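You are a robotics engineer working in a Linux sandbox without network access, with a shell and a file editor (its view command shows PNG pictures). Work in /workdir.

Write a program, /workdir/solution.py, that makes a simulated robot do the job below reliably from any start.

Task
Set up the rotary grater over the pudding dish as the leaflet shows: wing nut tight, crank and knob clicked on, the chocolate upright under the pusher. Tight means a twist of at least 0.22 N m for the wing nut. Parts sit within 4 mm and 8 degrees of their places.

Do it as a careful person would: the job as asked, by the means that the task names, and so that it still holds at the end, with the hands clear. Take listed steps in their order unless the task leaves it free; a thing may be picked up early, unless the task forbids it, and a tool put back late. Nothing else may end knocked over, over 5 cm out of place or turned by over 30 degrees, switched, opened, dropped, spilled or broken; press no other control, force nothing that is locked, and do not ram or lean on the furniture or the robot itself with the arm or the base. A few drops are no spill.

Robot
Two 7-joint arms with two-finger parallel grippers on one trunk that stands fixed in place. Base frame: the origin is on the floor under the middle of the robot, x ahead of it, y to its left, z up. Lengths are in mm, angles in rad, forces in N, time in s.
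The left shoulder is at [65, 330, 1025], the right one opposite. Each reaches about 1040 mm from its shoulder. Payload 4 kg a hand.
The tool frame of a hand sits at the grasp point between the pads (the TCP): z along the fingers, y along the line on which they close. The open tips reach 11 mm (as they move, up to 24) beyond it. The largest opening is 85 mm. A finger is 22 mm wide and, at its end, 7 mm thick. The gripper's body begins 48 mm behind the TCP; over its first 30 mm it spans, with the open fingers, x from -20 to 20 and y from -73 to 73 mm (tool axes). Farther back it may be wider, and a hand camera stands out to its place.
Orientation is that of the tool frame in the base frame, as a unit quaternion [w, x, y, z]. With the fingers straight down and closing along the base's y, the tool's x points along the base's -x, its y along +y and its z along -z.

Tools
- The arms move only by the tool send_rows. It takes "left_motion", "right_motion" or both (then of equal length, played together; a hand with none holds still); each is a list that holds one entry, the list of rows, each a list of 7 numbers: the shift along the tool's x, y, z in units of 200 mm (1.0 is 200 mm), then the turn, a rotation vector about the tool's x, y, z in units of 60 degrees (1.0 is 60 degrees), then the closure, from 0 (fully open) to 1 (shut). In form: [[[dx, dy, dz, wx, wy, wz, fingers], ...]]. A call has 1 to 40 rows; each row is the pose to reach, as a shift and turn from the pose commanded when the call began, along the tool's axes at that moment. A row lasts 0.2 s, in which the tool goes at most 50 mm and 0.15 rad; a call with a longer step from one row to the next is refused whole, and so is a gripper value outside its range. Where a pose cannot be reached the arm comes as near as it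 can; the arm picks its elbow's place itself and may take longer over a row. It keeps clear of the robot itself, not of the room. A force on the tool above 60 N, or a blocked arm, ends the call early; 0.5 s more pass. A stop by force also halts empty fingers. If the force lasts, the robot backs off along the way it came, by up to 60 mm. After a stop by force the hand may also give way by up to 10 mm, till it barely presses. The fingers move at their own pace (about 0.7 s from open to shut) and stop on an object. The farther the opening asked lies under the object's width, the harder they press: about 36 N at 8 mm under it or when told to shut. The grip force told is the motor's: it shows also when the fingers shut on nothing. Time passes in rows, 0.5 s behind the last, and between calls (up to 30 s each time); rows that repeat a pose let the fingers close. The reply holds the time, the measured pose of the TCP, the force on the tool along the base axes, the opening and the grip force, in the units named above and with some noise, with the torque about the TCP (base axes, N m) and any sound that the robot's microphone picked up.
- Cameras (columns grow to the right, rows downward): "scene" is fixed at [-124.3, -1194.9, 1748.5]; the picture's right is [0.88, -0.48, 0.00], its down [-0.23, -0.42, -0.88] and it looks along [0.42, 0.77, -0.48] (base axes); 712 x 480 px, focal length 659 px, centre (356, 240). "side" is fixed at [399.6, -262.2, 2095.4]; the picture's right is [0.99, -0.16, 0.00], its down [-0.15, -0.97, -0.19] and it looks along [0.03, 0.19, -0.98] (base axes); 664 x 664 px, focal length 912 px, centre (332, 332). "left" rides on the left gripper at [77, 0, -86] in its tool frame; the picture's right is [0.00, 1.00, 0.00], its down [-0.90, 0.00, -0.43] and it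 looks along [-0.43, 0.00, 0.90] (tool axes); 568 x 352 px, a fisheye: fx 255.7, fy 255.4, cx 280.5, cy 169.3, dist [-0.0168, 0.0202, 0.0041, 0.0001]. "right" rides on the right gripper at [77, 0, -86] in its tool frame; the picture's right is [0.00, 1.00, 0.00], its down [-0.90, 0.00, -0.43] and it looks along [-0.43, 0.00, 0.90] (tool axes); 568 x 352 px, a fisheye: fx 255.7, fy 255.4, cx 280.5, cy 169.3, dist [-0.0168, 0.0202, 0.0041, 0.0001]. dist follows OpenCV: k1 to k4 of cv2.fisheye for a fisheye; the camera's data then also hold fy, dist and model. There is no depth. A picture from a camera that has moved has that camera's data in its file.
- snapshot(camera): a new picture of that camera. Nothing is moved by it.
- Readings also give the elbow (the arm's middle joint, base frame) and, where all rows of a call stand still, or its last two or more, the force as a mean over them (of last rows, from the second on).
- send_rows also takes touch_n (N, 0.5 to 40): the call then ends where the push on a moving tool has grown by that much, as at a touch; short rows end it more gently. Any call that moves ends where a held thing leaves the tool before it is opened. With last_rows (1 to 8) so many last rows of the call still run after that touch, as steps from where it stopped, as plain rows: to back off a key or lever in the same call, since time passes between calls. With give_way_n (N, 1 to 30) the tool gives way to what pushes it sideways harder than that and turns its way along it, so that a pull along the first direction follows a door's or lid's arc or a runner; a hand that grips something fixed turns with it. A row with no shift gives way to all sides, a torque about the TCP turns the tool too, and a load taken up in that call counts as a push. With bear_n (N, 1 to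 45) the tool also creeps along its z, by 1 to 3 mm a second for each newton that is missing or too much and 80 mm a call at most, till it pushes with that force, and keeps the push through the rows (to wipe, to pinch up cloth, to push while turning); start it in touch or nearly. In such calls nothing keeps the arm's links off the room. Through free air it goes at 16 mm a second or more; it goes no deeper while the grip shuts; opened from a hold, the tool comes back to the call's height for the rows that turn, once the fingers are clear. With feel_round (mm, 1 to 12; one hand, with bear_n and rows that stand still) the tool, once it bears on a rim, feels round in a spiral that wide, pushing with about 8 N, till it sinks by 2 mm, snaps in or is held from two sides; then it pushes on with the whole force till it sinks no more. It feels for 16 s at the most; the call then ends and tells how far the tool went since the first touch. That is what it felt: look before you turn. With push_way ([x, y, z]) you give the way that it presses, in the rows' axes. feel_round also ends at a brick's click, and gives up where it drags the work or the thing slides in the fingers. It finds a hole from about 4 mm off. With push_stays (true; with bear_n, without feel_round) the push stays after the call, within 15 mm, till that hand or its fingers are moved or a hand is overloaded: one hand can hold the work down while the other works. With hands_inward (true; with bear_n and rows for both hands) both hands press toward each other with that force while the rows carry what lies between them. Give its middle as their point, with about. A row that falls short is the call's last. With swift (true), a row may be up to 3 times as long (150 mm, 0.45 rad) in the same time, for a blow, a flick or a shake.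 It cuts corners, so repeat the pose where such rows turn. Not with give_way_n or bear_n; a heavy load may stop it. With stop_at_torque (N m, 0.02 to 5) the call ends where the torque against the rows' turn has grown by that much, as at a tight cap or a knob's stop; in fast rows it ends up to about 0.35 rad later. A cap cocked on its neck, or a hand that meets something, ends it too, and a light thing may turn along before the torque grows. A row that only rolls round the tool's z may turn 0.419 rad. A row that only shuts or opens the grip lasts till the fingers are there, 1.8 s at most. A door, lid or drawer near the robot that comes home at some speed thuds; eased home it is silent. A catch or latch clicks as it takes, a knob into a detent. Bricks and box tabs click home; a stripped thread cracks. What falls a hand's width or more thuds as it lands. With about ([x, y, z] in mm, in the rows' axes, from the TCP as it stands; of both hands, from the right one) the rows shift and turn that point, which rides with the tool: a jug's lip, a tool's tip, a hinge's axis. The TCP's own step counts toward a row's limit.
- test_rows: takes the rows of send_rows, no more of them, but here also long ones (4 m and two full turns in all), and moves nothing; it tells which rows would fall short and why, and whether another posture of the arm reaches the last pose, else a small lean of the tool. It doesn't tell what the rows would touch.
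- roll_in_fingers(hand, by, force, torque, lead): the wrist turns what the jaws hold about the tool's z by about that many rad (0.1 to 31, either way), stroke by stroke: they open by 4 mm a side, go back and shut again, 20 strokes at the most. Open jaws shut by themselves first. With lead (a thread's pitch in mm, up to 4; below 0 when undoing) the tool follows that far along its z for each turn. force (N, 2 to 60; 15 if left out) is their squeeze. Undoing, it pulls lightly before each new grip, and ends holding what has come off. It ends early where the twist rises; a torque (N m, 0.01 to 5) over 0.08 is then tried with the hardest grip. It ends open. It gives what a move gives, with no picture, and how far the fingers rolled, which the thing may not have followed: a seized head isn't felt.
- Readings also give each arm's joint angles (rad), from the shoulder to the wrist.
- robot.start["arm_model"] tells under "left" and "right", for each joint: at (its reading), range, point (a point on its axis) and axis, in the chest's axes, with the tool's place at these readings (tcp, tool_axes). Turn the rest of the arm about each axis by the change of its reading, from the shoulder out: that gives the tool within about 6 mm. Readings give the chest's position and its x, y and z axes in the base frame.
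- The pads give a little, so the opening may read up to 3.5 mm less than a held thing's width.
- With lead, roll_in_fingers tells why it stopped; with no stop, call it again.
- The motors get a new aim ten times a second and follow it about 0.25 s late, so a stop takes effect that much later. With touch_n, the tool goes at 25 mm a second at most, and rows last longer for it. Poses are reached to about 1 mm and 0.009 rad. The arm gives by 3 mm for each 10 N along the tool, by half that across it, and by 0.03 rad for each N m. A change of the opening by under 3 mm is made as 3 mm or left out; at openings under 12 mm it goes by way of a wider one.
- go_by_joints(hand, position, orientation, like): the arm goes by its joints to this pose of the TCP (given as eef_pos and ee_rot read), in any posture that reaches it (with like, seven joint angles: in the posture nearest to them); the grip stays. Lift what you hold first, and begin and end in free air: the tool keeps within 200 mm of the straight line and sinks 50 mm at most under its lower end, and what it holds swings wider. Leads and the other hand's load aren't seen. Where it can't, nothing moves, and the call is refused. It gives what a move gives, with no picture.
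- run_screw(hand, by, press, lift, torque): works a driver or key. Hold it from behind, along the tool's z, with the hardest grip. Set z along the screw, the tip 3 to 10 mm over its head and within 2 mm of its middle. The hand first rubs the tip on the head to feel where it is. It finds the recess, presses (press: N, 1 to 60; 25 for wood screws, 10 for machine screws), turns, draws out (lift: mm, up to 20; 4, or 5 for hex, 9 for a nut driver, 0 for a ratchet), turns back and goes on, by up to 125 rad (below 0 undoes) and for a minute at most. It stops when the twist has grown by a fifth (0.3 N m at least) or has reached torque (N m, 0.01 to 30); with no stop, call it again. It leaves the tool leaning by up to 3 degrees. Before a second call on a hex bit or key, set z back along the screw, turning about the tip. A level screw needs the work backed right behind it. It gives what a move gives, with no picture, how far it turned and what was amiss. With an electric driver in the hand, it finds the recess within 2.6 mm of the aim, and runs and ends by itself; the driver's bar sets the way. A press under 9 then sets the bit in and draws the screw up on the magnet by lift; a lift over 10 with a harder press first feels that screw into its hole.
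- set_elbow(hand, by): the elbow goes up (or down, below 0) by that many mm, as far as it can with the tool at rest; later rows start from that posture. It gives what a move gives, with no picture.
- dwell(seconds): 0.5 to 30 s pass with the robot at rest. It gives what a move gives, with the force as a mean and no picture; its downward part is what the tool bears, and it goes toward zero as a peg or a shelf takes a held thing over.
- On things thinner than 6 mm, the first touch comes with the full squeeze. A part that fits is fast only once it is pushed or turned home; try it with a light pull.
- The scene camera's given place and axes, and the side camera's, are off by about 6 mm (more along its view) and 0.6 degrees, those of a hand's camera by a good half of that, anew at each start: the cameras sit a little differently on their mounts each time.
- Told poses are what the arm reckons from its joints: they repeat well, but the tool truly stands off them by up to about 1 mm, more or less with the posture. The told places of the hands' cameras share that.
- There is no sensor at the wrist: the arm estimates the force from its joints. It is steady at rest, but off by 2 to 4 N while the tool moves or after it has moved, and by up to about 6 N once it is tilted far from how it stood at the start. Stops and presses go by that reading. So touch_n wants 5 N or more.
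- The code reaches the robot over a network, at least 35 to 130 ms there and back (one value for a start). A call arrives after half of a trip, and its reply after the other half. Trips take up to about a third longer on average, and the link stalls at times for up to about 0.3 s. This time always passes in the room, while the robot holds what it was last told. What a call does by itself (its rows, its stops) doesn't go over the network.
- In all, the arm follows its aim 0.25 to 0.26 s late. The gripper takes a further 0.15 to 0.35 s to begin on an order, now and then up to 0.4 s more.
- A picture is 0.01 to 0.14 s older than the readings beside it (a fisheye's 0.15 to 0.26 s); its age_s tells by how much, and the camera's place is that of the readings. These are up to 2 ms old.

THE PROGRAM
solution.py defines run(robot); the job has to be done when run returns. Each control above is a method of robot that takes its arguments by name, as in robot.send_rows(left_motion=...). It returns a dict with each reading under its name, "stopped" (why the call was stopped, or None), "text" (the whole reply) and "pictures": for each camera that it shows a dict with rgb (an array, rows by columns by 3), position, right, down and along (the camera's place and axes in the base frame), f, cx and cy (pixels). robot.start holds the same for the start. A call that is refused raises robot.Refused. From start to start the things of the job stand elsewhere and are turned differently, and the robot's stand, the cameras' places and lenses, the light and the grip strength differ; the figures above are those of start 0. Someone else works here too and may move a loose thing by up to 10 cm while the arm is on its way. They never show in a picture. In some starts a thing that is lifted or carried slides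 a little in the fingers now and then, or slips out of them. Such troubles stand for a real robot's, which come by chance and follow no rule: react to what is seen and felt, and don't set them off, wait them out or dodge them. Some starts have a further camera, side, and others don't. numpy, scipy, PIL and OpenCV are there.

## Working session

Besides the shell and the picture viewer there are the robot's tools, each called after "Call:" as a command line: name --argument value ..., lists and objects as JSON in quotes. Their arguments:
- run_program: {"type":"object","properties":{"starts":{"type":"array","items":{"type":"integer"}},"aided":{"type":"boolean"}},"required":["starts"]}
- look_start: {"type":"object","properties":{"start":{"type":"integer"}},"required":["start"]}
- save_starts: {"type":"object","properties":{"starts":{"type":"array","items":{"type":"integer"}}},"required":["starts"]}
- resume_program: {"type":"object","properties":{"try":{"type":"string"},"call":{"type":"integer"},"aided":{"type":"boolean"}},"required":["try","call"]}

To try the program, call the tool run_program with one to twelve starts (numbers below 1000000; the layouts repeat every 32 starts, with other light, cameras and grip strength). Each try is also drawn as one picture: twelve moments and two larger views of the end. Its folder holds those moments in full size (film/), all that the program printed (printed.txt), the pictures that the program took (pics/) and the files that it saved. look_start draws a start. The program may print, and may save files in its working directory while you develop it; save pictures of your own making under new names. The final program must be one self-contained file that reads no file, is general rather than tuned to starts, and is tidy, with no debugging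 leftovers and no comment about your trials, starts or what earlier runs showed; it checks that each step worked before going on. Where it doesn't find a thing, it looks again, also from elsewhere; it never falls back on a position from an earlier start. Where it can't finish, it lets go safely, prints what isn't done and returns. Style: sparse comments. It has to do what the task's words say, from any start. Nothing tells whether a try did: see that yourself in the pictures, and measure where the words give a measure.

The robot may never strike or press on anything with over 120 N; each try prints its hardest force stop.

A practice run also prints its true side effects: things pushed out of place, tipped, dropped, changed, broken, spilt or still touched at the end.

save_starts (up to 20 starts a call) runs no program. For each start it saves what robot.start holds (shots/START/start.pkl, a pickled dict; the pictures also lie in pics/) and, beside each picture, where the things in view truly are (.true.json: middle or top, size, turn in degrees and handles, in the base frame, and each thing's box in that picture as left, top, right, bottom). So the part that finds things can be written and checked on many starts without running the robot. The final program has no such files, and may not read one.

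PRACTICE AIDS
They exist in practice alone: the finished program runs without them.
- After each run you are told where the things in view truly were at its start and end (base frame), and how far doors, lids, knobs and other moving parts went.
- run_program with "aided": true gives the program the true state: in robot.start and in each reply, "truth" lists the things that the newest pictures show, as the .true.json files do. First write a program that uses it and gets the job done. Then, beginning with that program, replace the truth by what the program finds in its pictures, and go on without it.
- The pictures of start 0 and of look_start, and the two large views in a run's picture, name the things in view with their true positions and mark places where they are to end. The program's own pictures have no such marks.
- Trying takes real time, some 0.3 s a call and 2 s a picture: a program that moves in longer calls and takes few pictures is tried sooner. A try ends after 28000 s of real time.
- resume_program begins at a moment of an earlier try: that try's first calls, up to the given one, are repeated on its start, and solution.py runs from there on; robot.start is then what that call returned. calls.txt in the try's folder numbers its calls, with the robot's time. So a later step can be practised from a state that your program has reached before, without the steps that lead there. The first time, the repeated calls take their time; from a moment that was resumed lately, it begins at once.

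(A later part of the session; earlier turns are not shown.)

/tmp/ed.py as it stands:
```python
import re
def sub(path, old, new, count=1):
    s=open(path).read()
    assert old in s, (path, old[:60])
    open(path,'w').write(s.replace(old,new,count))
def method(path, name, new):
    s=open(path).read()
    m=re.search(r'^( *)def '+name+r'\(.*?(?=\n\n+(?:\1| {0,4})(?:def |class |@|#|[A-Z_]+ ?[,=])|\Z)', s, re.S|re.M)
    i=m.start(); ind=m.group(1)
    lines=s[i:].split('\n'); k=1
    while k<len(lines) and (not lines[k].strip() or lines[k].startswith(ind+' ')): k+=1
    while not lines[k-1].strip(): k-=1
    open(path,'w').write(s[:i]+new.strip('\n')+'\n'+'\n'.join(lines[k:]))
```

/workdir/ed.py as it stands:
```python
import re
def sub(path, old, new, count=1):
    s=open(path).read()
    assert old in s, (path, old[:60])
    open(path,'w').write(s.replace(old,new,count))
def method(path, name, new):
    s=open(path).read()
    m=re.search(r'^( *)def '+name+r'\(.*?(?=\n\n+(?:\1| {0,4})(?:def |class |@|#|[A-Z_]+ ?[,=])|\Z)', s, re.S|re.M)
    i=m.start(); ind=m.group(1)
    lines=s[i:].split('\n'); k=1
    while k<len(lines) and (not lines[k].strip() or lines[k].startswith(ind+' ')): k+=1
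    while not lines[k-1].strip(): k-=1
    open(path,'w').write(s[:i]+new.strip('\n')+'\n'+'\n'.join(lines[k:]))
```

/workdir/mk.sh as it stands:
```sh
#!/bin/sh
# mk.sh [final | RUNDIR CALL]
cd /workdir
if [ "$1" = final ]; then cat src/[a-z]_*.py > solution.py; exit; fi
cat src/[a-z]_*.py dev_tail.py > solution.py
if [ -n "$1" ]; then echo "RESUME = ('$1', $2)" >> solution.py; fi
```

```bash
cd /workdir && cat src/m_job.py
```

```text
# ---------------------------------------------------------------- the job

SWING = 58
TIGHT = 0.42


class Wrench:
    """An arm at work on the wing nut; its swing round the stud is in degrees, and falls as the nut goes on."""

    def __init__(self, arm, base, tilt):
        self.arm, self.base, self.tilt, self.stud = arm, base, tilt, base @ STUD
        self.idle = self.twist()

    @property
    def swing(self):
        return heading((inv(self.base) @ self.arm.T)[:3, 2]) - 90

    def twist(self):
        """The torque on the hand about the stud, in N m."""
        lever = (self.arm.T - self.stud)[:3, 3] / 1000
        return (self.arm.moment + np.cross(lever, self.arm.force))[2]

    def at(self, swing):
        return wrench(self.base, swing, self.tilt)

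    def swings(self, to, step):
        return np.linspace(self.swing, to, int(abs(to - self.swing) / step) + 2)[1:].tolist()

    def way(self, to):
        return [self.at(swing) for swing in self.swings(to, 8) + [to] * 2]

    def grip(self, swing):
        self.arm.check(self.arm.follow(self.way(swing)))
        self.arm.open_to(0, self.at(swing))

    def drive(self, to, piece):
        """Turn the nut, `piece` degrees at a time, until the twist rises; true if it ends early."""
        for goal in self.swings(to, piece):
            turns = [turn(EZ, swing - self.swing) for swing in self.swings(goal, 8) + [goal] * 3]
            reply = self.arm.follow([self.stud @ R @ inv(self.stud) @ self.arm.T for R in turns], stop_at_torque=0.9)
            if reply["stopped"] or self.twist() - self.idle > TIGHT + 0.12:
                return True
        return False

    def lag(self, expected):
        """By how many degrees the gripped wings trail the pads."""
        if self.arm.opening > 31:
            return np.clip(expected + 4, 60, 85)
        return 11 if self.arm.opening < 18 else np.degrees(np.arcsin(self.arm.opening / 34.2)) - 6

    def release(self):
        """Open the fingers; gives the twist that this lets off, which is free of the reading's own bias."""
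        loaded = self.twist()
        self.arm.open_to(46)
        self.idle = self.twist()
        return loaded - self.idle

    def try_again(self):
        end = self.swing - 2
        self.grip(min(end + 7, SWING))
        self.drive(end, 12)
        return self.release()


class Job(Strategy):
    def __init__(self, robot):
        super().__init__(robot)
        self.tight, self.screwed, self.landings, self.unseen = False, 0, 0, set()

    def aim(self, plan, own_turn):
        """Look at the held part and its seat; gives the seat, with the part's own turn in it."""
        arm, name = plan.arm, plan.name
        view = arm.look()
        self.locate_in_hand(view, arm)
        self.locate_assembly(view, plan.goal.pose[:3, 3] + 0.4 * plan.goal.out)
        if name == "knob":
            self.locate_crank(view)
        self.watch(view)
        seat = seat_of(name, self.at, self.loose) @ own_turn
        if name == "knob":
            seat[:3, :3] = (self.at["housing"] @ SEATS["crank"].pose @ own_turn)[:3, :3]
        far, turned = gap(seat @ inv(arm.held), plan.goal.pose @ inv(plan.held))
        if (far > 8 or turned > 10) and not any(Planner(self, name, self.at).places(arm.held, plan.width, [plan.goal._replace(pose=seat)])):
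            raise Trouble(f"the {name} has shifted in the fingers")
        return seat

    def insert(self, arm, seat, aside):
        """Slide the held part along its axis into its seat, or else back out. It is aimed `aside` mm farther from
        the camera, the way in which a picture tells least."""
        name, way, lead, slack = arm.holds, -seat[:3, 2], SEATS[arm.holds].lead, SEATS[arm.holds].slack
        sight = seat[:3, 3] - lead * way - (arm.T @ EYE)[:3, 3]
        T = moved(seat @ inv(arm.held), aside * unit(sight - (sight @ way) * way))

        def short():
            if arm.opening < arm.width - 5:
                raise Trouble(f"the {name} has slipped out of the fingers")
            return (T[:3, 3] - arm.T[:3, 3]) @ way

        arm.go(moved(T, (4 - lead) * way), step=5, rest=2, touch_n=10)
        arm.move(moved(T, (0 if name == "chocolate" else 4) * way), step=1.5, touch_n=7)
        if short() > slack - 0.5 and name != "knob":
            arm.slide(-2 * way)
            arm.follow([arm.T] * 3, bear_n=8, feel_round=4, push_way=(way @ arm.T[:3, :3]).tolist())
        if short() < slack:
            return True
        arm.go(moved(arm.T, (short() - lead) * way), step=5)
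        return False

    def back_drum(self, plan):
        other, found = self.other(plan.arm), self.backing_pose(plan, self.at)
        if found is None:
            raise Trouble("the other hand can't get behind the drum")
        (T, posture), out = found, self.at["drum"][:3, 2]
        other.open_to(36)
        self.travel(other, moved(T, 10 * out + 60 * EZ), posture)
        other.go(moved(T, 10 * out), step=8, touch_n=12)
        other.move(moved(T, -4 * out), step=1, touch_n=5)
        other.slide(0.8 * out)

    def click_on(self, arm, way):
        """Press with both hands toward each other until the part snaps on; if no snap is heard, try it with a pull."""
        name, ways = arm.holds, {arm: way, self.other(arm): -way}
        idle = {hand: hand.force for hand in ways}

        def push(hand):
            return (idle[hand] - hand.force) @ ways[hand]

        def press(steps):
            self.call("send_rows", **{hand.side + "_motion": hand.rows([moved(hand.T, d * ways[hand])] * 3) for hand, d in steps.items()})

        for force in np.arange(7, 48 if name == "crank" else 32, 4):
            if not self.snapped:
                press({hand: np.clip(0.4 * (force - push(hand)), -2, 4) for hand in ways})
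        for _ in range(4):
            if max(map(push, ways)) > 3:
                press({hand: -0.35 * max(push(hand) + 1, 0) for hand in ways})
        if self.snapped:
            return True
        T = arm.T
        arm.move(moved(T, -SEATS[name].lead * way), step=1, touch_n=6)
        if arm.opening < arm.width - 5:
            raise Trouble(f"the {name} has slipped out of the fingers")
        return gap(T, arm.T)[0] < 6

    def seat(self, plan):
        arm, name, other = plan.arm, plan.name, self.other(plan.arm)
        own_turn = inv(seat_of(name, self.at, self.loose)) @ plan.goal.pose
        self.fetch(plan)
        if name in CLICKED:
            self.back_drum(plan)
        for aside in (0, 1.5, -1.5, 0):
            seat, self.snapped = self.aim(plan, own_turn), False
            done = self.insert(arm, seat, aside) and (name not in CLICKED or self.click_on(arm, -seat[:3, 2]))
            if done:
                break
        if name in CLICKED:
            other.move(moved(other.T, 10 * self.at["drum"][:3, 2]), step=5)
            self.withdraw(other)
        if not done:
            self.set_aside(name)
            raise Trouble(f"the {name} doesn't go in")
        if name == "knob":
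            self.at["crank"] = self.at["housing"] @ SEATS["crank"].pose
            plumb = self.at["crank"] @ SEATS["knob"].pose
            arm.slide(plumb[:3, 3] - seat[:3, 3], step=2, touch_n=10)
            seat = plumb
        self.loose.discard(name)
        arm.holds, self.at[name] = None, moved(seat, -27.3 * EZ) if name == "chocolate" else seat
        self.let_go(arm)
        self.confirm(name, [arm.look()])
        if name == "chocolate":
            self.check_landing(arm)

    def check_landing(self, arm):
        """The chocolate falls the last bit and may bounce aside; then it comes out again, after the hopper."""
        arm.open_to(85)
        views = self.look_at(arm, apply(self.at["chocolate"], 30 * EZ), heading(arm.T[:3, 0]), 90, 160)
        if views and self.landings < 3 and abs(self.locate_chocolate(views + [arm.look(), arm.look()])) > 2.8:
            self.landings += 1
            self.loose |= {"hopper", "chocolate"}

    def sits(self, name, views):
        """Do the pictures show the part in its seat?"""
        T = self.at[name]
        if name == "chocolate":  # in the dark chute it shows no edges
            return right_colour(views, name, T, self.at) and self.sits("hopper", views)
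        match = polish(views, name, refit(views, name, T, self.at, SEATED, WIDE[1:]), self.at, SEATED)
        return match.share > 0.4 and apart(name, match.pose, T)[0] < 5

    def confirm(self, name, views):
        """Make sure that the part is in its seat; it counts as loose again if it shows elsewhere."""
        T = self.at[name]
        if self.sits(name, views) or any(self.sits(name, self.look_closely(centre(name, T), *way)) for way in ((0, 80), (60, 50), (-60, 50))):
            return
        self.loose.add(name)
        self.missing.add(name)
        self.find_missing()
        if name not in self.missing:
            raise Trouble(f"the {name} isn't in its place")
        self.loose.discard(name)
        self.put(name, T)
        self.unseen.add(name)

    def nut_postures(self):
        """The arm and lean that turn the wing nut most easily, and the posture to begin in."""
        base, points, best = self.at["base"], cloud({k: T for k, T in self.at.items() if k not in ("nut", "washer", "base")}), (np.inf,)
        for arm, tilt in product(self.arms, (45, 50, 40)):
            poses = [wrench(base, 0, tilt) @ shift(z=-45)] + [wrench(base, swing, tilt) for swing in (0, 30, SWING, 30, 0, -30, -SWING)]
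            space = self.space(arm, points, hand_balls(46), alone=True)
            Q, cost = space.thread([space.postures(T, 14) for T in poses], arm.q)
            free = min(hand_clearance(T, 46, points) for T in poses)
            if free > 3 and Q:
                strokes = [wrench(base, SWING * np.sin(a), tilt) for a in np.arange(0, 11, np.pi / 10)]
                cost += 20 / free + abs(tilt - 45) / 2 + max(60 - space.elbow_room(Q[0], strokes), 0) / 2
                best = min(best, (cost + 12 * self.setbacks["dish", arm], arm, tilt, Q[0]), key=lambda option: option[0])
        if len(best) == 1:
            raise Lost("there is no room to turn the wing nut")
        return best[1:]

    def tighten(self):
        """Turn the wing nut stroke by stroke, taking it now by its hub, now by its wing tips."""
        arm, tilt, posture = self.nut_postures()
        self.busy = arm
        self.park(self.other(arm))
        arm.open_to(46)
        self.travel(arm, wrench(self.at["base"], 0, tilt) @ shift(z=-45), posture)
        view = arm.look()
        self.locate_assembly(view, self.at["nut"][:3, 3])
        self.locate_wings(view)
        hand, careful = Wrench(arm, self.at["base"], tilt), False
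        wings = heading((inv(hand.base) @ self.at["nut"])[:3, 0]) - 90
        arm.go(hand.at(0), step=5, touch_n=12)
        for _ in range(50):
            wings, careful = (wings + SWING - 18) % 180 - SWING + 18, careful or self.screwed > 5.2 * 360
            start = min(wings, SWING)
            if self.space(arm).elbow_room(arm.q, hand.way(start) + [hand.at(s) for s in np.linspace(start, -SWING, 12)]) < 0:
                self.setbacks["dish", arm] += 1
                break
            hand.grip(start)
            if arm.opening < 12:
                self.loose.add("nut")
                self.missing.add("nut")
                raise Trouble("the wing nut isn't on its stud")
            if careful and arm.opening > 25:  # under load the wing tips slide on the pads
                stopped = hand.drive(start - 24, 6.5)
            else:
                stopped = hand.drive(-SWING, 12.5 if careful else 180)
            lag, strain = hand.lag(wings - start), hand.release()
            self.screwed += max(wings - hand.swing - lag, 0)
            wings = hand.swing + lag
            self.at["nut"] = hand.stud @ shift(z=max(20.6 - self.screwed / 360, 14.5)) @ turn(EZ, wings + 90)
            careful = careful or (stopped or strain > TIGHT) and self.screwed > 4 * 360
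            self.tight = careful and strain > TIGHT and hand.try_again() > TIGHT
            if self.tight:
                break
        arm.follow(hand.way(np.clip(hand.swing, -40, 40)))
        arm.go(arm.T @ shift(z=-25), step=8)
        self.withdraw(arm)
        if not self.tight:
            raise Trouble("the wing nut doesn't get tight")

    def turn_base(self):
        """Slide the base round by its post until its stud is on the robot's side; first clear the room for that."""
        base, others = self.at["base"], {k: T for k, T in self.at.items() if k != "base"}
        points, offsets = cloud(others), plane(np.arange(-24, 25, 4), np.arange(-24, 25, 4), 0).reshape(-1, 3)
        spots = base[:3, 3] + offsets
        room = np.minimum(cKDTree(points * (1, 1, 0)).query(spots * (1, 1, 0))[0], room_gap(self.walls, spots))
        best = (np.minimum(room, 118) - 0.15 * np.linalg.norm(offsets, axis=1)).argmax()
        if room[best] < 110:
            name = min(self.loose, key=lambda k: np.linalg.norm((apply(others[k], CLOUD[k]) - spots[best])[:, :2], axis=1).min())
            return self.set_aside(name, disc(spots[best], 120))

        def way(base, by):
            return [pose(spots[best]) @ turn(EZ, a) @ pose(R=base[:3, :3]) for a in np.linspace(0, by, int(abs(by) / 6) + 2)]

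        options, short_way = [(np.inf,)], wrap(-90 - heading(base[:3, 0]))
        for arm, S, tilt, by in product(self.arms, spins(4), (0, 20, -20), (short_way, short_way - 360 * np.sign(short_way))):
            grip = POST @ S @ pinch(across(0, 16), tilt, 22, 12)
            poses = [moved(base @ grip, 70 * EZ), base @ grip] + [T @ grip for T in way(base, by)[::-4][::-1]]
            if abs(by) < 200 and min(hand_clearance(T, 40, points) for T in poses) > 8:
                space = self.space(arm, points, hand_balls(40), alone=True)
                Q, cost = space.thread([space.postures(T, 14) for T in poses], arm.q)
                cost += max(60 - space.elbow_room(Q[0], poses), 0) / 2 if Q else 0
                options.append((cost + abs(tilt) / 5 + 12 * self.setbacks["housing", arm], arm, grip, by, Q))
        if min(option[0] for option in options) == np.inf:
            raise Lost("the base can't be turned")
        _, arm, grip, by, Q = min(options, key=lambda option: option[0])
        self.busy = arm
        self.park(self.other(arm))
        arm.open_to(40)
        self.travel(arm, moved(base @ grip, 70 * EZ), Q[0])
        view = arm.look()
        self.locate_assembly(view, (base @ POST)[:3, 3])
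        self.watch(view)
        if self.missing:
            raise Trouble("something has been moved")
        base = self.at["base"]
        arm.go(base @ grip, step=5, touch_n=10)
        self.missing.add("base")
        arm.open_to(0)
        if abs(arm.opening - 22) > 4:
            raise Trouble("the fingers have missed the post")
        arm.go(moved(arm.T, 12 * EZ), step=3, rest=2)
        arm.check(arm.follow([moved(T @ grip, 4 * EZ) for T in way(base, by)[:1] * 3 + way(base, by) + way(base, by)[-1:]]))
        self.put("base", way(base, by)[-1])
        arm.move(moved(arm.T, -12 * EZ), step=3, rest=2)
        arm.open_to(40)
        arm.go(moved(arm.T, 70 * EZ), step=10)
        self.locate_assembly(arm.look(), (self.at["base"] @ POST)[:3, 3])

    def recover(self):
        """After a mishap: give up what has slipped out, and get the empty hands clear."""
        for arm in self.arms:
            if arm.holds and arm.opening < arm.width - 5:
                self.missing.add(arm.holds)
                arm.holds = None
            if not arm.holds:
                if arm.closure > 0.99:
                    arm.open_to(min(85, arm.opening + PLAY))
                self.withdraw(arm)

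    def find_again(self, name):
        """Find the missing things; the part in hand may have fallen right into its seat."""
        if name in self.missing and name in self.at and name not in CLICKED and "base" not in self.missing:
            before, self.at[name] = self.at[name], seat_of(name, self.at, self.loose)
            if apart(name, before, self.at[name])[0] < SEATS[name].lead + 15 and name != "chocolate":
                if self.sits(name, self.look_closely(centre(name, self.at[name]))):
                    self.loose.discard(name)
                    return self.missing.discard(name)
            self.at[name] = before
        self.find_missing()
        if self.missing:
            raise Lost(f"can't find the {' and the '.join(sorted(self.missing))}")

    def step(self):
        """Do the next thing; false when nothing is left."""
        name = next((name for name in SEATS if name in self.loose), None)
        held = next((arm.holds for arm in self.arms if arm.holds), None)
        if not self.oriented:
            self.get_bearings()
        elif held and (held != name or "base" in self.missing):
            self.set_aside(held)
        elif self.missing and not held:
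            self.find_again(name)
        elif name == "housing" and not held and abs(wrap(heading(self.at["base"][:3, 0]) + 90)) > 35:
            self.turn_base()
        elif "chocolate" in self.loose and not held and self.aloft("chocolate"):
            self.loose.add("hopper")
            self.set_aside("hopper" if self.aloft("hopper") else "chocolate")
        elif "nut" not in self.loose and not self.tight:
            self.tighten()
        elif name:
            plan, mounts = self.next_move(name)
            self.seat(plan) if mounts else self.set_down(plan)
        else:
            return self.inspect()
        return True

    def inspect(self):
        """A last look at the whole; true if something has come loose."""
        views = self.look_closely(centre("hopper", self.at["hopper"]), 0, 65)
        for name in ("dish", "crank", "knob", "hopper", "pusher"):
            self.unseen.discard(name)
            self.confirm(name, views)
        return bool(self.loose)

    def do(self):
        troubles, troubled = Counter(), False
        while True:
            try:
                if troubled:
                    self.recover()
                troubled, self.busy = False, None
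                if not self.step():
                    return
            except (Trouble, self.robot.Refused) as trouble:
                print("trying again:", trouble)
                name, troubled = next((name for name in SEATS if name in self.loose), None), True
                troubles[name] += 1
                self.setbacks[name, self.busy] += troubles[name] > 1 or "arm" in str(trouble)
                if troubles[name] > 9:
                    raise Lost("too many things went wrong")

    def finish(self):
        """Put down what is still held, take the hands clear, and tell what isn't done."""
        for arm in self.arms if self.room else ():
            with suppress(Trouble, self.robot.Refused):
                if arm.holds:
                    self.lower(arm)
                self.recover()
                self.park(arm)
        undone = [f"the {name} isn't mounted" for name in SEATS if name in self.loose]
        undone += [f"the {name} can't be seen in its place" for name in sorted(self.unseen - self.loose)]
        undone += ["the wing nut isn't tight"] * (not self.tight)
        print("not done: " + "; ".join(undone) if undone else "the grater is set up")


def run(robot):
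    job = Job(robot)
    try:
        job.do()
    except Lost as reason:
        print("giving up:", reason)
    finally:
        job.finish()
```

```bash
cd /workdir && ./mk.sh && cat v/e41.py && (timeout 560 ./py dry.py $(seq 0 2 30) > v/dryA.txt 2>&1 & timeout 560 ./py dry.py $(seq 1 2 31) > v/dryB.txt 2>&1; wait); cat v/dryA.txt v/dryB.txt | cut -c1-330
```

```text
from ed import *
method('src/h_plan.py','seat_goals','''
def seat_goals(name, at, loose):
    T = seat_of(name, at, loose)
    cost = -30 if name == "chocolate" else 0  # the fingers always come close to the hopper's rim
    ways = [(S, cost) for S in SPINS[name]]
    if name == "nut":  # it bottoms after whole turns, and has to do so where the fingers can bear on its wings' faces
        ways = [(S @ turn(EZ, a), 15 * (abs(a) > 45)) for S in SPINS[name] for a in range(-60, 61, 15)]
    return [Goal(T @ S, T[:3, 2] * SEATS[name].lead, cost) for S, cost in ways]
''')
sub('src/m_job.py','careful or self.screwed > 5 * 360','careful or self.screwed > 5.2 * 360')
sub('src/m_job.py','''            # under load the wing tips slide on the pads, so they are then turned only a short way
            stopped = hand.drive(start - 24 if careful and arm.opening > 25 else -SWING, 12.5 if careful else 180)
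''','''            if careful and arm.opening > 25:  # under load the wing tips slide on the pads
                stopped = hand.drive(start - 24, 6.5)
            else:
                stopped = hand.drive(-SWING, 12.5 if careful else 180)
''')
sub('src/m_job.py','np.clip(wings - hand.swing - lag, 0, 130)','max(wings - hand.swing - lag, 0)')
== 0 102s 299 houR | wasR | nutR | tightR40 | disL | druL | (65s) | **LAY pusher r c12 w26 lean 20/20 up[0. 0. 1.]** | **LAY crank r c35 w25 lean 10/10 up[0. 0. 1.]** | craR | knoR | hopR | choL |  ~~~~~~~~~~~~~~~~~~~~~^^^^^^^^^^^^^^^^^^^^^^^^^^^^^^^^^^
  File "/workdir/src/j_watch.py", line 187, in locate_chocolate
    hopper = refit(views[:1], "hopper", self.at["hopper"], self.at, SEATED, WIDE[1:]).pose
             ~~~~~^^^^^^^^^^^^^^^^^^^^^^^^^^^^^^^^^^^^^^^^^^^^^^^^^^^^^^^^^^^^^^^^^^^
  File "/workdir/src/d_see.py", line 236, in refit
    return fit(views, MESH[name], T, spread, pose(centre(name, T)), screens(views, name, T, at), reaches)
                                                                    ~~~~~~~^^^^^^^^^^^^^^^^^^^^
  File "/workdir/src/d_see.py", line 224, in screens
    eye = view.T[:3, 3]
          ^^^^^^
AttributeError: 'NoneType' object has no attribute 'T'
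 []
== 2 31s 269 houL | wasL | nutR | tightR40 | disL | drum l c36 w52 lean 0/15 | craR | knoR | hopR | choR |  ~~~~~~~~~~~~~~~~~~~~~^^^^^^^^^^^^^^^^^^^^^^^^^^^^^^^^^^
  File "/workdir/src/j_watch.py", line 187, in locate_chocolate
    hopper = refit(views[:1], "hopper", self.at["hopper"], self.at, SEATED, WIDE[1:]).pose
             ~~~~~^^^^^^^^^^^^^^^^^^^^^^^^^^^^^^^^^^^^^^^^^^^^^^^^^^^^^^^^^^^^^^^^^^^
  File "/workdir/src/d_see.py", line 236, in refit
    return fit(views, MESH[name], T, spread, pose(centre(name, T)), screens(views, name, T, at), reaches)
                                                                    ~~~~~~~^^^^^^^^^^^^^^^^^^^^
  File "/workdir/src/d_see.py", line 224, in screens
    eye = view.T[:3, 3]
          ^^^^^^
AttributeError: 'NoneType' object has no attribute 'T'
 []
== 4 40s 259 houL | wasL | nutL | tightR40 | disL | druL | craR | **LAY knob r c17 w24 lean 4/8 up[-0.1 -1.   0.1]** | knoR | hopR | choR |  ~~~~~~~~~~~~~~~~~~~~~^^^^^^^^^^^^^^^^^^^^^^^^^^^^^^^^^^
  File "/workdir/src/j_watch.py", line 187, in locate_chocolate
    hopper = refit(views[:1], "hopper", self.at["hopper"], self.at, SEATED, WIDE[1:]).pose
             ~~~~~^^^^^^^^^^^^^^^^^^^^^^^^^^^^^^^^^^^^^^^^^^^^^^^^^^^^^^^^^^^^^^^^^^^
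  File "/workdir/src/d_see.py", line 236, in refit
    return fit(views, MESH[name], T, spread, pose(centre(name, T)), screens(views, name, T, at), reaches)
                                                                    ~~~~~~~^^^^^^^^^^^^^^^^^^^^
  File "/workdir/src/d_see.py", line 224, in screens
    eye = view.T[:3, 3]
          ^^^^^^
AttributeError: 'NoneType' object has no attribute 'T'
 []
== 6 29s 271 **LAY hopper r c16 w42 lean 20/20 up[0. 0. 1.]** | houL | wasL | nutL | tightL40 | disL | druL | craR | knoR | hopL | choL |  ~~~~~~~~~~~~~~~~~~~~~^^^^^^^^^^^^^^^^^^^^^^^^^^^^^^^^^^
  File "/workdir/src/j_watch.py", line 187, in locate_chocolate
    hopper = refit(views[:1], "hopper", self.at["hopper"], self.at, SEATED, WIDE[1:]).pose
             ~~~~~^^^^^^^^^^^^^^^^^^^^^^^^^^^^^^^^^^^^^^^^^^^^^^^^^^^^^^^^^^^^^^^^^^^
  File "/workdir/src/d_see.py", line 236, in refit
    return fit(views, MESH[name], T, spread, pose(centre(name, T)), screens(views, name, T, at), reaches)
                                                                    ~~~~~~~^^^^^^^^^^^^^^^^^^^^
  File "/workdir/src/d_see.py", line 224, in screens
    eye = view.T[:3, 3]
          ^^^^^^
AttributeError: 'NoneType' object has no attribute 'T'
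 []
== 8 35s 240 houL | wasR | nutR | tightR45 | disL | druL | craR | knoR | hopR | choR |  ~~~~~~~~~~~~~~~~~~~~~^^^^^^^^^^^^^^^^^^^^^^^^^^^^^^^^^^
  File "/workdir/src/j_watch.py", line 187, in locate_chocolate
    hopper = refit(views[:1], "hopper", self.at["hopper"], self.at, SEATED, WIDE[1:]).pose
             ~~~~~^^^^^^^^^^^^^^^^^^^^^^^^^^^^^^^^^^^^^^^^^^^^^^^^^^^^^^^^^^^^^^^^^^^
  File "/workdir/src/d_see.py", line 236, in refit
    return fit(views, MESH[name], T, spread, pose(centre(name, T)), screens(views, name, T, at), reaches)
                                                                    ~~~~~~~^^^^^^^^^^^^^^^^^^^^
  File "/workdir/src/d_see.py", line 224, in screens
    eye = view.T[:3, 3]
          ^^^^^^
AttributeError: 'NoneType' object has no attribute 'T'
 []
== 10 34s 273 houR | wasR | nutL | tightR40 | disL | druL | crank r c30 w25 lean 10/81 | **LAY pusher r c17 w31 lean 10/10 up[0. 0. 1.]** | knoR | hopR | choR |  ~~~~~~~~~~~~~~~~~~~~~^^^^^^^^^^^^^^^^^^^^^^^^^^^^^^^^^^
  File "/workdir/src/j_watch.py", line 187, in locate_chocolate
    hopper = refit(views[:1], "hopper", self.at["hopper"], self.at, SEATED, WIDE[1:]).pose
             ~~~~~^^^^^^^^^^^^^^^^^^^^^^^^^^^^^^^^^^^^^^^^^^^^^^^^^^^^^^^^^^^^^^^^^^^
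  File "/workdir/src/d_see.py", line 236, in refit
    return fit(views, MESH[name], T, spread, pose(centre(name, T)), screens(views, name, T, at), reaches)
                                                                    ~~~~~~~^^^^^^^^^^^^^^^^^^^^
  File "/workdir/src/d_see.py", line 224, in screens
    eye = view.T[:3, 3]
          ^^^^^^
AttributeError: 'NoneType' object has no attribute 'T'
 []
== 12 26s 290 **LAY nut r c21 w16 lean 10/10 up[0. 0. 1.]** | houL | wasR | nutR | tightR40 | disL | druL | craR | knoR | hopL | choL |  ~~~~~~~~~~~~~~~~~~~~~^^^^^^^^^^^^^^^^^^^^^^^^^^^^^^^^^^
  File "/workdir/src/j_watch.py", line 187, in locate_chocolate
    hopper = refit(views[:1], "hopper", self.at["hopper"], self.at, SEATED, WIDE[1:]).pose
             ~~~~~^^^^^^^^^^^^^^^^^^^^^^^^^^^^^^^^^^^^^^^^^^^^^^^^^^^^^^^^^^^^^^^^^^^
  File "/workdir/src/d_see.py", line 236, in refit
    return fit(views, MESH[name], T, spread, pose(centre(name, T)), screens(views, name, T, at), reaches)
                                                                    ~~~~~~~^^^^^^^^^^^^^^^^^^^^
  File "/workdir/src/d_see.py", line 224, in screens
    eye = view.T[:3, 3]
          ^^^^^^
AttributeError: 'NoneType' object has no attribute 'T'
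 []
== 14 35s 278 **LAY knob r c19 w24 lean 4/8 up[-0.1  1.   0.1]** | houL | wasL | nutL | tightR40 | disL | druL | craR | knoR | hopR | choL |  ~~~~~~~~~~~~~~~~~~~~~^^^^^^^^^^^^^^^^^^^^^^^^^^^^^^^^^^
  File "/workdir/src/j_watch.py", line 187, in locate_chocolate
    hopper = refit(views[:1], "hopper", self.at["hopper"], self.at, SEATED, WIDE[1:]).pose
             ~~~~~^^^^^^^^^^^^^^^^^^^^^^^^^^^^^^^^^^^^^^^^^^^^^^^^^^^^^^^^^^^^^^^^^^^
  File "/workdir/src/d_see.py", line 236, in refit
    return fit(views, MESH[name], T, spread, pose(centre(name, T)), screens(views, name, T, at), reaches)
                                                                    ~~~~~~~^^^^^^^^^^^^^^^^^^^^
  File "/workdir/src/d_see.py", line 224, in screens
    eye = view.T[:3, 3]
          ^^^^^^
AttributeError: 'NoneType' object has no attribute 'T'
 []
== 16 33s 291 houL | wasR | nutR | tightR40 | disL | druL | **LAY crank r c57 w25 lean 30/30 up[0. 0. 1.]** | crank r c45 w25 lean 30/76u | knoR | hopL | choL |  ~~~~~~~~~~~~~~~~~~~~~^^^^^^^^^^^^^^^^^^^^^^^^^^^^^^^^^^
  File "/workdir/src/j_watch.py", line 187, in locate_chocolate
    hopper = refit(views[:1], "hopper", self.at["hopper"], self.at, SEATED, WIDE[1:]).pose
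             ~~~~~^^^^^^^^^^^^^^^^^^^^^^^^^^^^^^^^^^^^^^^^^^^^^^^^^^^^^^^^^^^^^^^^^^^
  File "/workdir/src/d_see.py", line 236, in refit
    return fit(views, MESH[name], T, spread, pose(centre(name, T)), screens(views, name, T, at), reaches)
                                                                    ~~~~~~~^^^^^^^^^^^^^^^^^^^^
  File "/workdir/src/d_see.py", line 224, in screens
    eye = view.T[:3, 3]
          ^^^^^^
AttributeError: 'NoneType' object has no attribute 'T'
 []
== 18 39s 281 houR | wasR | **LAY knob r c15 w24 lean 4/8 up[0.1 1.  0.1]** | nutR | tightR40 | disR | **LAY drum r c32 w52 lean 40/45 up[-0.2  1.   0.1]** | druL | crank r c30 w25 lean 30/64u | knoR | hopR | choR |  ~~~~~~~~~~~~~~~~~~~~~^^^^^^^^^^^^^^^^^^^^^^^^^^^^^^^^^^
  File "/workdir/src/j_watch.py", line 187, in locate_chocolate
    hopper = refit(views[:1], "hopper", self.at["hopper"], self.at, SEATED, WIDE[1:]).pose
             ~~~~~^^^^^^^^^^^^^^^^^^^^^^^^^^^^^^^^^^^^^^^^^^^^^^^^^^^^^^^^^^^^^^^^^^^
  File "/workdir/src/d_see.py", line 236, in refit
    return fit(views, MESH[name], T, spread, pose(centre(name, T)), screens(views, name, T, at), reaches)
                                                                    ~~~~~~~^^^^^^^^^^^^^^^^^^^^
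  File "/workdir/src/d_see.py", line 224, in screens
    eye = view.T[:3, 3]
          ^^^^^^
AttributeError: 'NoneType' object has no attribute 'T'
 []
== 20 29s 258 houL | wasR | nutR | tightR45 | disL | druL | crank r c31 w25 lean 20/73 | knoR | hopL | choL |  ~~~~~~~~~~~~~~~~~~~~~^^^^^^^^^^^^^^^^^^^^^^^^^^^^^^^^^^
  File "/workdir/src/j_watch.py", line 187, in locate_chocolate
    hopper = refit(views[:1], "hopper", self.at["hopper"], self.at, SEATED, WIDE[1:]).pose
             ~~~~~^^^^^^^^^^^^^^^^^^^^^^^^^^^^^^^^^^^^^^^^^^^^^^^^^^^^^^^^^^^^^^^^^^^
  File "/workdir/src/d_see.py", line 236, in refit
    return fit(views, MESH[name], T, spread, pose(centre(name, T)), screens(views, name, T, at), reaches)
                                                                    ~~~~~~~^^^^^^^^^^^^^^^^^^^^
  File "/workdir/src/d_see.py", line 224, in screens
    eye = view.T[:3, 3]
          ^^^^^^
AttributeError: 'NoneType' object has no attribute 'T'
 []
== 22 27s 248 houR | wasL | nutL | tightR40 | disL | druL | craR | knoR | hopR | choL |  ~~~~~~~~~~~~~~~~~~~~~^^^^^^^^^^^^^^^^^^^^^^^^^^^^^^^^^^
  File "/workdir/src/j_watch.py", line 187, in locate_chocolate
    hopper = refit(views[:1], "hopper", self.at["hopper"], self.at, SEATED, WIDE[1:]).pose
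             ~~~~~^^^^^^^^^^^^^^^^^^^^^^^^^^^^^^^^^^^^^^^^^^^^^^^^^^^^^^^^^^^^^^^^^^^
  File "/workdir/src/d_see.py", line 236, in refit
    return fit(views, MESH[name], T, spread, pose(centre(name, T)), screens(views, name, T, at), reaches)
                                                                    ~~~~~~~^^^^^^^^^^^^^^^^^^^^
  File "/workdir/src/d_see.py", line 224, in screens
    eye = view.T[:3, 3]
          ^^^^^^
AttributeError: 'NoneType' object has no attribute 'T'
 []
== 24 40s 274 houR | wasR | nutL | tightR40 | disL | druL | craR | **LAY knob l c15 w24 lean 4/8 up[0.1 1.  0.1]** | knoR | hopR | choL |  ~~~~~~~~~~~~~~~~~~~~~^^^^^^^^^^^^^^^^^^^^^^^^^^^^^^^^^^
  File "/workdir/src/j_watch.py", line 187, in locate_chocolate
    hopper = refit(views[:1], "hopper", self.at["hopper"], self.at, SEATED, WIDE[1:]).pose
             ~~~~~^^^^^^^^^^^^^^^^^^^^^^^^^^^^^^^^^^^^^^^^^^^^^^^^^^^^^^^^^^^^^^^^^^^
  File "/workdir/src/d_see.py", line 236, in refit
    return fit(views, MESH[name], T, spread, pose(centre(name, T)), screens(views, name, T, at), reaches)
                                                                    ~~~~~~~^^^^^^^^^^^^^^^^^^^^
  File "/workdir/src/d_see.py", line 224, in screens
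    eye = view.T[:3, 3]
          ^^^^^^
AttributeError: 'NoneType' object has no attribute 'T'
 []
== 26 23s 261 TURN | houL | wasL | nutR | tightR40 | disL | druL | craR | knoR | hopL | choR |  ~~~~~~~~~~~~~~~~~~~~~^^^^^^^^^^^^^^^^^^^^^^^^^^^^^^^^^^
  File "/workdir/src/j_watch.py", line 187, in locate_chocolate
    hopper = refit(views[:1], "hopper", self.at["hopper"], self.at, SEATED, WIDE[1:]).pose
             ~~~~~^^^^^^^^^^^^^^^^^^^^^^^^^^^^^^^^^^^^^^^^^^^^^^^^^^^^^^^^^^^^^^^^^^^
  File "/workdir/src/d_see.py", line 236, in refit
    return fit(views, MESH[name], T, spread, pose(centre(name, T)), screens(views, name, T, at), reaches)
                                                                    ~~~~~~~^^^^^^^^^^^^^^^^^^^^
  File "/workdir/src/d_see.py", line 224, in screens
    eye = view.T[:3, 3]
          ^^^^^^
AttributeError: 'NoneType' object has no attribute 'T'
 []
== 28 29s 272 **LAY pusher r c14 w26 lean 20/20 up[0. 0. 1.]** | houL | wasL | nutR | tightR40 | disL | druL | craR | knoR | hopR | choL |  ~~~~~~~~~~~~~~~~~~~~~^^^^^^^^^^^^^^^^^^^^^^^^^^^^^^^^^^
  File "/workdir/src/j_watch.py", line 187, in locate_chocolate
    hopper = refit(views[:1], "hopper", self.at["hopper"], self.at, SEATED, WIDE[1:]).pose
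             ~~~~~^^^^^^^^^^^^^^^^^^^^^^^^^^^^^^^^^^^^^^^^^^^^^^^^^^^^^^^^^^^^^^^^^^^
  File "/workdir/src/d_see.py", line 236, in refit
    return fit(views, MESH[name], T, spread, pose(centre(name, T)), screens(views, name, T, at), reaches)
                                                                    ~~~~~~~^^^^^^^^^^^^^^^^^^^^
  File "/workdir/src/d_see.py", line 224, in screens
    eye = view.T[:3, 3]
          ^^^^^^
AttributeError: 'NoneType' object has no attribute 'T'
 []
== 1 38s 275 **LAY hopper r c5 w42 lean 0/0 up[0. 0. 1.]** | houL | wasL | nutL | tightR40 | disL | druL | craR | knoR | hopR | choR |  ~~~~~~~~~~~~~~~~~~~~~^^^^^^^^^^^^^^^^^^^^^^^^^^^^^^^^^^
  File "/workdir/src/j_watch.py", line 187, in locate_chocolate
    hopper = refit(views[:1], "hopper", self.at["hopper"], self.at, SEATED, WIDE[1:]).pose
             ~~~~~^^^^^^^^^^^^^^^^^^^^^^^^^^^^^^^^^^^^^^^^^^^^^^^^^^^^^^^^^^^^^^^^^^^
  File "/workdir/src/d_see.py", line 236, in refit
    return fit(views, MESH[name], T, spread, pose(centre(name, T)), screens(views, name, T, at), reaches)
                                                                    ~~~~~~~^^^^^^^^^^^^^^^^^^^^
  File "/workdir/src/d_see.py", line 224, in screens
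    eye = view.T[:3, 3]
          ^^^^^^
AttributeError: 'NoneType' object has no attribute 'T'
 []
== 3 29s 251 houL | wasR | nutR | tightR40 | disL | druL | craR | knoR | hopL | choL |  ~~~~~~~~~~~~~~~~~~~~~^^^^^^^^^^^^^^^^^^^^^^^^^^^^^^^^^^
  File "/workdir/src/j_watch.py", line 187, in locate_chocolate
    hopper = refit(views[:1], "hopper", self.at["hopper"], self.at, SEATED, WIDE[1:]).pose
             ~~~~~^^^^^^^^^^^^^^^^^^^^^^^^^^^^^^^^^^^^^^^^^^^^^^^^^^^^^^^^^^^^^^^^^^^
  File "/workdir/src/d_see.py", line 236, in refit
    return fit(views, MESH[name], T, spread, pose(centre(name, T)), screens(views, name, T, at), reaches)
                                                                    ~~~~~~~^^^^^^^^^^^^^^^^^^^^
  File "/workdir/src/d_see.py", line 224, in screens
    eye = view.T[:3, 3]
          ^^^^^^
AttributeError: 'NoneType' object has no attribute 'T'
 []
== 5 29s 256 houL | wasL | nutR | tightR40 | disL | druL | crank r c30 w25 lean 30/76u | knoR | hopL | choL |  ~~~~~~~~~~~~~~~~~~~~~^^^^^^^^^^^^^^^^^^^^^^^^^^^^^^^^^^
  File "/workdir/src/j_watch.py", line 187, in locate_chocolate
    hopper = refit(views[:1], "hopper", self.at["hopper"], self.at, SEATED, WIDE[1:]).pose
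             ~~~~~^^^^^^^^^^^^^^^^^^^^^^^^^^^^^^^^^^^^^^^^^^^^^^^^^^^^^^^^^^^^^^^^^^^
  File "/workdir/src/d_see.py", line 236, in refit
    return fit(views, MESH[name], T, spread, pose(centre(name, T)), screens(views, name, T, at), reaches)
                                                                    ~~~~~~~^^^^^^^^^^^^^^^^^^^^
  File "/workdir/src/d_see.py", line 224, in screens
    eye = view.T[:3, 3]
          ^^^^^^
AttributeError: 'NoneType' object has no attribute 'T'
 []
== 7 47s 315 houL | wasR | **LAY chocolate r c14 w22 lean 10/10 up[0. 0. 1.]** | **LAY pusher l c15 w26 lean 20/20 up[0. 0. 1.]** | **LAY nut l c21 w16 lean 0/0 up[0. 0. 1.]** | nutL | tightR45 | disL | druL | craR | knoR | hopR | choR |  ~~~~~~~~~~~~~~~~~~~~~^^^^^^^^^^^^^^^^^^^^^^^^^^^^^^^^^^
  File "/workdir/src/j_watch.py", line 187, in locate_chocolate
    hopper = refit(views[:1], "hopper", self.at["hopper"], self.at, SEATED, WIDE[1:]).pose
             ~~~~~^^^^^^^^^^^^^^^^^^^^^^^^^^^^^^^^^^^^^^^^^^^^^^^^^^^^^^^^^^^^^^^^^^^
  File "/workdir/src/d_see.py", line 236, in refit
    return fit(views, MESH[name], T, spread, pose(centre(name, T)), screens(views, name, T, at), reaches)
                                                                    ~~~~~~~^^^^^^^^^^^^^^^^^^^^
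  File "/workdir/src/d_see.py", line 224, in screens
    eye = view.T[:3, 3]
          ^^^^^^
AttributeError: 'NoneType' object has no attribute 'T'
 []
== 9 26s 251 houR | wasR | nutR | tightR40 | disL | drum l c33 w52 lean 0/15 | craR | knoR | hopR | choR |  ~~~~~~~~~~~~~~~~~~~~~^^^^^^^^^^^^^^^^^^^^^^^^^^^^^^^^^^
  File "/workdir/src/j_watch.py", line 187, in locate_chocolate
    hopper = refit(views[:1], "hopper", self.at["hopper"], self.at, SEATED, WIDE[1:]).pose
             ~~~~~^^^^^^^^^^^^^^^^^^^^^^^^^^^^^^^^^^^^^^^^^^^^^^^^^^^^^^^^^^^^^^^^^^^
  File "/workdir/src/d_see.py", line 236, in refit
    return fit(views, MESH[name], T, spread, pose(centre(name, T)), screens(views, name, T, at), reaches)
                                                                    ~~~~~~~^^^^^^^^^^^^^^^^^^^^
  File "/workdir/src/d_see.py", line 224, in screens
    eye = view.T[:3, 3]
          ^^^^^^
AttributeError: 'NoneType' object has no attribute 'T'
 []
== 11 26s 246 houR | wasL | nutR | tightR40 | disL | drum l c34 w52 lean 10/46 | craR | knoR | hopR | choL |  ~~~~~~~~~~~~~~~~~~~~~^^^^^^^^^^^^^^^^^^^^^^^^^^^^^^^^^^
  File "/workdir/src/j_watch.py", line 187, in locate_chocolate
    hopper = refit(views[:1], "hopper", self.at["hopper"], self.at, SEATED, WIDE[1:]).pose
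             ~~~~~^^^^^^^^^^^^^^^^^^^^^^^^^^^^^^^^^^^^^^^^^^^^^^^^^^^^^^^^^^^^^^^^^^^
  File "/workdir/src/d_see.py", line 236, in refit
    return fit(views, MESH[name], T, spread, pose(centre(name, T)), screens(views, name, T, at), reaches)
                                                                    ~~~~~~~^^^^^^^^^^^^^^^^^^^^
  File "/workdir/src/d_see.py", line 224, in screens
    eye = view.T[:3, 3]
          ^^^^^^
AttributeError: 'NoneType' object has no attribute 'T'
 []
== 13 34s 287 houR | wasR | **LAY drum r c47 w52 lean 40/44 up[0.1 1.  0.1]** | nut l c36 w16 lean 40/40 | tightR40 | disL | drum l c41 w52 lean 38/10 | craR | knoR | hopR | choR |  ~~~~~~~~~~~~~~~~~~~~~^^^^^^^^^^^^^^^^^^^^^^^^^^^^^^^^^^
  File "/workdir/src/j_watch.py", line 187, in locate_chocolate
    hopper = refit(views[:1], "hopper", self.at["hopper"], self.at, SEATED, WIDE[1:]).pose
             ~~~~~^^^^^^^^^^^^^^^^^^^^^^^^^^^^^^^^^^^^^^^^^^^^^^^^^^^^^^^^^^^^^^^^^^^
  File "/workdir/src/d_see.py", line 236, in refit
    return fit(views, MESH[name], T, spread, pose(centre(name, T)), screens(views, name, T, at), reaches)
                                                                    ~~~~~~~^^^^^^^^^^^^^^^^^^^^
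  File "/workdir/src/d_see.py", line 224, in screens
    eye = view.T[:3, 3]
          ^^^^^^
AttributeError: 'NoneType' object has no attribute 'T'
 []
== 15 34s 286 houL | wasR | nutR | tightR40 | disL | **LAY chocolate l c13 w22 lean 0/0 up[0. 0. 1.]** | druL | craR | knoR | hopR | choR |  ~~~~~~~~~~~~~~~~~~~~~^^^^^^^^^^^^^^^^^^^^^^^^^^^^^^^^^^
  File "/workdir/src/j_watch.py", line 187, in locate_chocolate
    hopper = refit(views[:1], "hopper", self.at["hopper"], self.at, SEATED, WIDE[1:]).pose
             ~~~~~^^^^^^^^^^^^^^^^^^^^^^^^^^^^^^^^^^^^^^^^^^^^^^^^^^^^^^^^^^^^^^^^^^^
  File "/workdir/src/d_see.py", line 236, in refit
    return fit(views, MESH[name], T, spread, pose(centre(name, T)), screens(views, name, T, at), reaches)
                                                                    ~~~~~~~^^^^^^^^^^^^^^^^^^^^
  File "/workdir/src/d_see.py", line 224, in screens
    eye = view.T[:3, 3]
          ^^^^^^
AttributeError: 'NoneType' object has no attribute 'T'
 []
== 17 28s 261 houR | wasR | nutR | tightR40 | disL | druL | craR | **LAY pusher r c13 w31 lean 0/0 up[0. 0. 1.]** | knoR | hopL | choR |  ~~~~~~~~~~~~~~~~~~~~~^^^^^^^^^^^^^^^^^^^^^^^^^^^^^^^^^^
  File "/workdir/src/j_watch.py", line 187, in locate_chocolate
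    hopper = refit(views[:1], "hopper", self.at["hopper"], self.at, SEATED, WIDE[1:]).pose
             ~~~~~^^^^^^^^^^^^^^^^^^^^^^^^^^^^^^^^^^^^^^^^^^^^^^^^^^^^^^^^^^^^^^^^^^^
  File "/workdir/src/d_see.py", line 236, in refit
    return fit(views, MESH[name], T, spread, pose(centre(name, T)), screens(views, name, T, at), reaches)
                                                                    ~~~~~~~^^^^^^^^^^^^^^^^^^^^
  File "/workdir/src/d_see.py", line 224, in screens
    eye = view.T[:3, 3]
          ^^^^^^
AttributeError: 'NoneType' object has no attribute 'T'
 []
== 19 31s 267 houL | wasR | nutL | tightR40 | disL | druL | craR | knoR | hopL | choL |  ~~~~~~~~~~~~~~~~~~~~~^^^^^^^^^^^^^^^^^^^^^^^^^^^^^^^^^^
  File "/workdir/src/j_watch.py", line 187, in locate_chocolate
    hopper = refit(views[:1], "hopper", self.at["hopper"], self.at, SEATED, WIDE[1:]).pose
             ~~~~~^^^^^^^^^^^^^^^^^^^^^^^^^^^^^^^^^^^^^^^^^^^^^^^^^^^^^^^^^^^^^^^^^^^
  File "/workdir/src/d_see.py", line 236, in refit
    return fit(views, MESH[name], T, spread, pose(centre(name, T)), screens(views, name, T, at), reaches)
                                                                    ~~~~~~~^^^^^^^^^^^^^^^^^^^^
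  File "/workdir/src/d_see.py", line 224, in screens
    eye = view.T[:3, 3]
          ^^^^^^
AttributeError: 'NoneType' object has no attribute 'T'
 []
== 21 29s 264 houL | wasL | nutL | tightR40 | disL | druL | craR | knob r c38 w24 lean 22/25 | hopR | choR |  ~~~~~~~~~~~~~~~~~~~~~^^^^^^^^^^^^^^^^^^^^^^^^^^^^^^^^^^
  File "/workdir/src/j_watch.py", line 187, in locate_chocolate
    hopper = refit(views[:1], "hopper", self.at["hopper"], self.at, SEATED, WIDE[1:]).pose
             ~~~~~^^^^^^^^^^^^^^^^^^^^^^^^^^^^^^^^^^^^^^^^^^^^^^^^^^^^^^^^^^^^^^^^^^^
  File "/workdir/src/d_see.py", line 236, in refit
    return fit(views, MESH[name], T, spread, pose(centre(name, T)), screens(views, name, T, at), reaches)
                                                                    ~~~~~~~^^^^^^^^^^^^^^^^^^^^
  File "/workdir/src/d_see.py", line 224, in screens
    eye = view.T[:3, 3]
          ^^^^^^
AttributeError: 'NoneType' object has no attribute 'T'
 []
== 23 31s 276 TURN | houR | wasL | nutR | tightR40 | disL | druL | craR | knoR | hopR | choL |  ~~~~~~~~~~~~~~~~~~~~~^^^^^^^^^^^^^^^^^^^^^^^^^^^^^^^^^^
  File "/workdir/src/j_watch.py", line 187, in locate_chocolate
    hopper = refit(views[:1], "hopper", self.at["hopper"], self.at, SEATED, WIDE[1:]).pose
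             ~~~~~^^^^^^^^^^^^^^^^^^^^^^^^^^^^^^^^^^^^^^^^^^^^^^^^^^^^^^^^^^^^^^^^^^^
  File "/workdir/src/d_see.py", line 236, in refit
    return fit(views, MESH[name], T, spread, pose(centre(name, T)), screens(views, name, T, at), reaches)
                                                                    ~~~~~~~^^^^^^^^^^^^^^^^^^^^
  File "/workdir/src/d_see.py", line 224, in screens
    eye = view.T[:3, 3]
          ^^^^^^
AttributeError: 'NoneType' object has no attribute 'T'
 []
== 25 30s 261 houL | wasR | nutR | tightR40 | disL | druL | craR | knoR | hopL | choL |  ~~~~~~~~~~~~~~~~~~~~~^^^^^^^^^^^^^^^^^^^^^^^^^^^^^^^^^^
  File "/workdir/src/j_watch.py", line 187, in locate_chocolate
    hopper = refit(views[:1], "hopper", self.at["hopper"], self.at, SEATED, WIDE[1:]).pose
             ~~~~~^^^^^^^^^^^^^^^^^^^^^^^^^^^^^^^^^^^^^^^^^^^^^^^^^^^^^^^^^^^^^^^^^^^
  File "/workdir/src/d_see.py", line 236, in refit
    return fit(views, MESH[name], T, spread, pose(centre(name, T)), screens(views, name, T, at), reaches)
                                                                    ~~~~~~~^^^^^^^^^^^^^^^^^^^^
  File "/workdir/src/d_see.py", line 224, in screens
    eye = view.T[:3, 3]
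          ^^^^^^
AttributeError: 'NoneType' object has no attribute 'T'
 []
== 27 28s 260 houL | wasR | nutR | tightR40 | disL | druL | craR | knoR | hopR | choL |  ~~~~~~~~~~~~~~~~~~~~~^^^^^^^^^^^^^^^^^^^^^^^^^^^^^^^^^^
  File "/workdir/src/j_watch.py", line 187, in locate_chocolate
    hopper = refit(views[:1], "hopper", self.at["hopper"], self.at, SEATED, WIDE[1:]).pose
             ~~~~~^^^^^^^^^^^^^^^^^^^^^^^^^^^^^^^^^^^^^^^^^^^^^^^^^^^^^^^^^^^^^^^^^^^
  File "/workdir/src/d_see.py", line 236, in refit
    return fit(views, MESH[name], T, spread, pose(centre(name, T)), screens(views, name, T, at), reaches)
                                                                    ~~~~~~~^^^^^^^^^^^^^^^^^^^^
  File "/workdir/src/d_see.py", line 224, in screens
    eye = view.T[:3, 3]
          ^^^^^^
AttributeError: 'NoneType' object has no attribute 'T'
 []
== 29 29s 255 houR | wasL | nutR | tightR40 | disR | druR | crank r c38 w25 lean 10/80 | knoR | hopR | choR |  ~~~~~~~~~~~~~~~~~~~~~^^^^^^^^^^^^^^^^^^^^^^^^^^^^^^^^^^
  File "/workdir/src/j_watch.py", line 187, in locate_chocolate
    hopper = refit(views[:1], "hopper", self.at["hopper"], self.at, SEATED, WIDE[1:]).pose
             ~~~~~^^^^^^^^^^^^^^^^^^^^^^^^^^^^^^^^^^^^^^^^^^^^^^^^^^^^^^^^^^^^^^^^^^^
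  File "/workdir/src/d_see.py", line 236, in refit
    return fit(views, MESH[name], T, spread, pose(centre(name, T)), screens(views, name, T, at), reaches)
                                                                    ~~~~~~~^^^^^^^^^^^^^^^^^^^^
  File "/workdir/src/d_see.py", line 224, in screens
    eye = view.T[:3, 3]
          ^^^^^^
AttributeError: 'NoneType' object has no attribute 'T'
 []
== 31 30s 278 TURN | **LAY chocolate l c13 w22 lean 0/0 up[0. 0. 1.]** | TURN | houR | wasR | nutR | tightR40 | disL | druL | craR | knoR | hopL | choL |  ~~~~~~~~~~~~~~~~~~~~~^^^^^^^^^^^^^^^^^^^^^^^^^^^^^^^^^^
  File "/workdir/src/j_watch.py", line 187, in locate_chocolate
    hopper = refit(views[:1], "hopper", self.at["hopper"], self.at, SEATED, WIDE[1:]).pose
             ~~~~~^^^^^^^^^^^^^^^^^^^^^^^^^^^^^^^^^^^^^^^^^^^^^^^^^^^^^^^^^^^^^^^^^^^
  File "/workdir/src/d_see.py", line 236, in refit
    return fit(views, MESH[name], T, spread, pose(centre(name, T)), screens(views, name, T, at), reaches)
                                                                    ~~~~~~~^^^^^^^^^^^^^^^^^^^^
  File "/workdir/src/d_see.py", line 224, in screens
    eye = view.T[:3, 3]
          ^^^^^^
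AttributeError: 'NoneType' object has no attribute 'T'
 []
```

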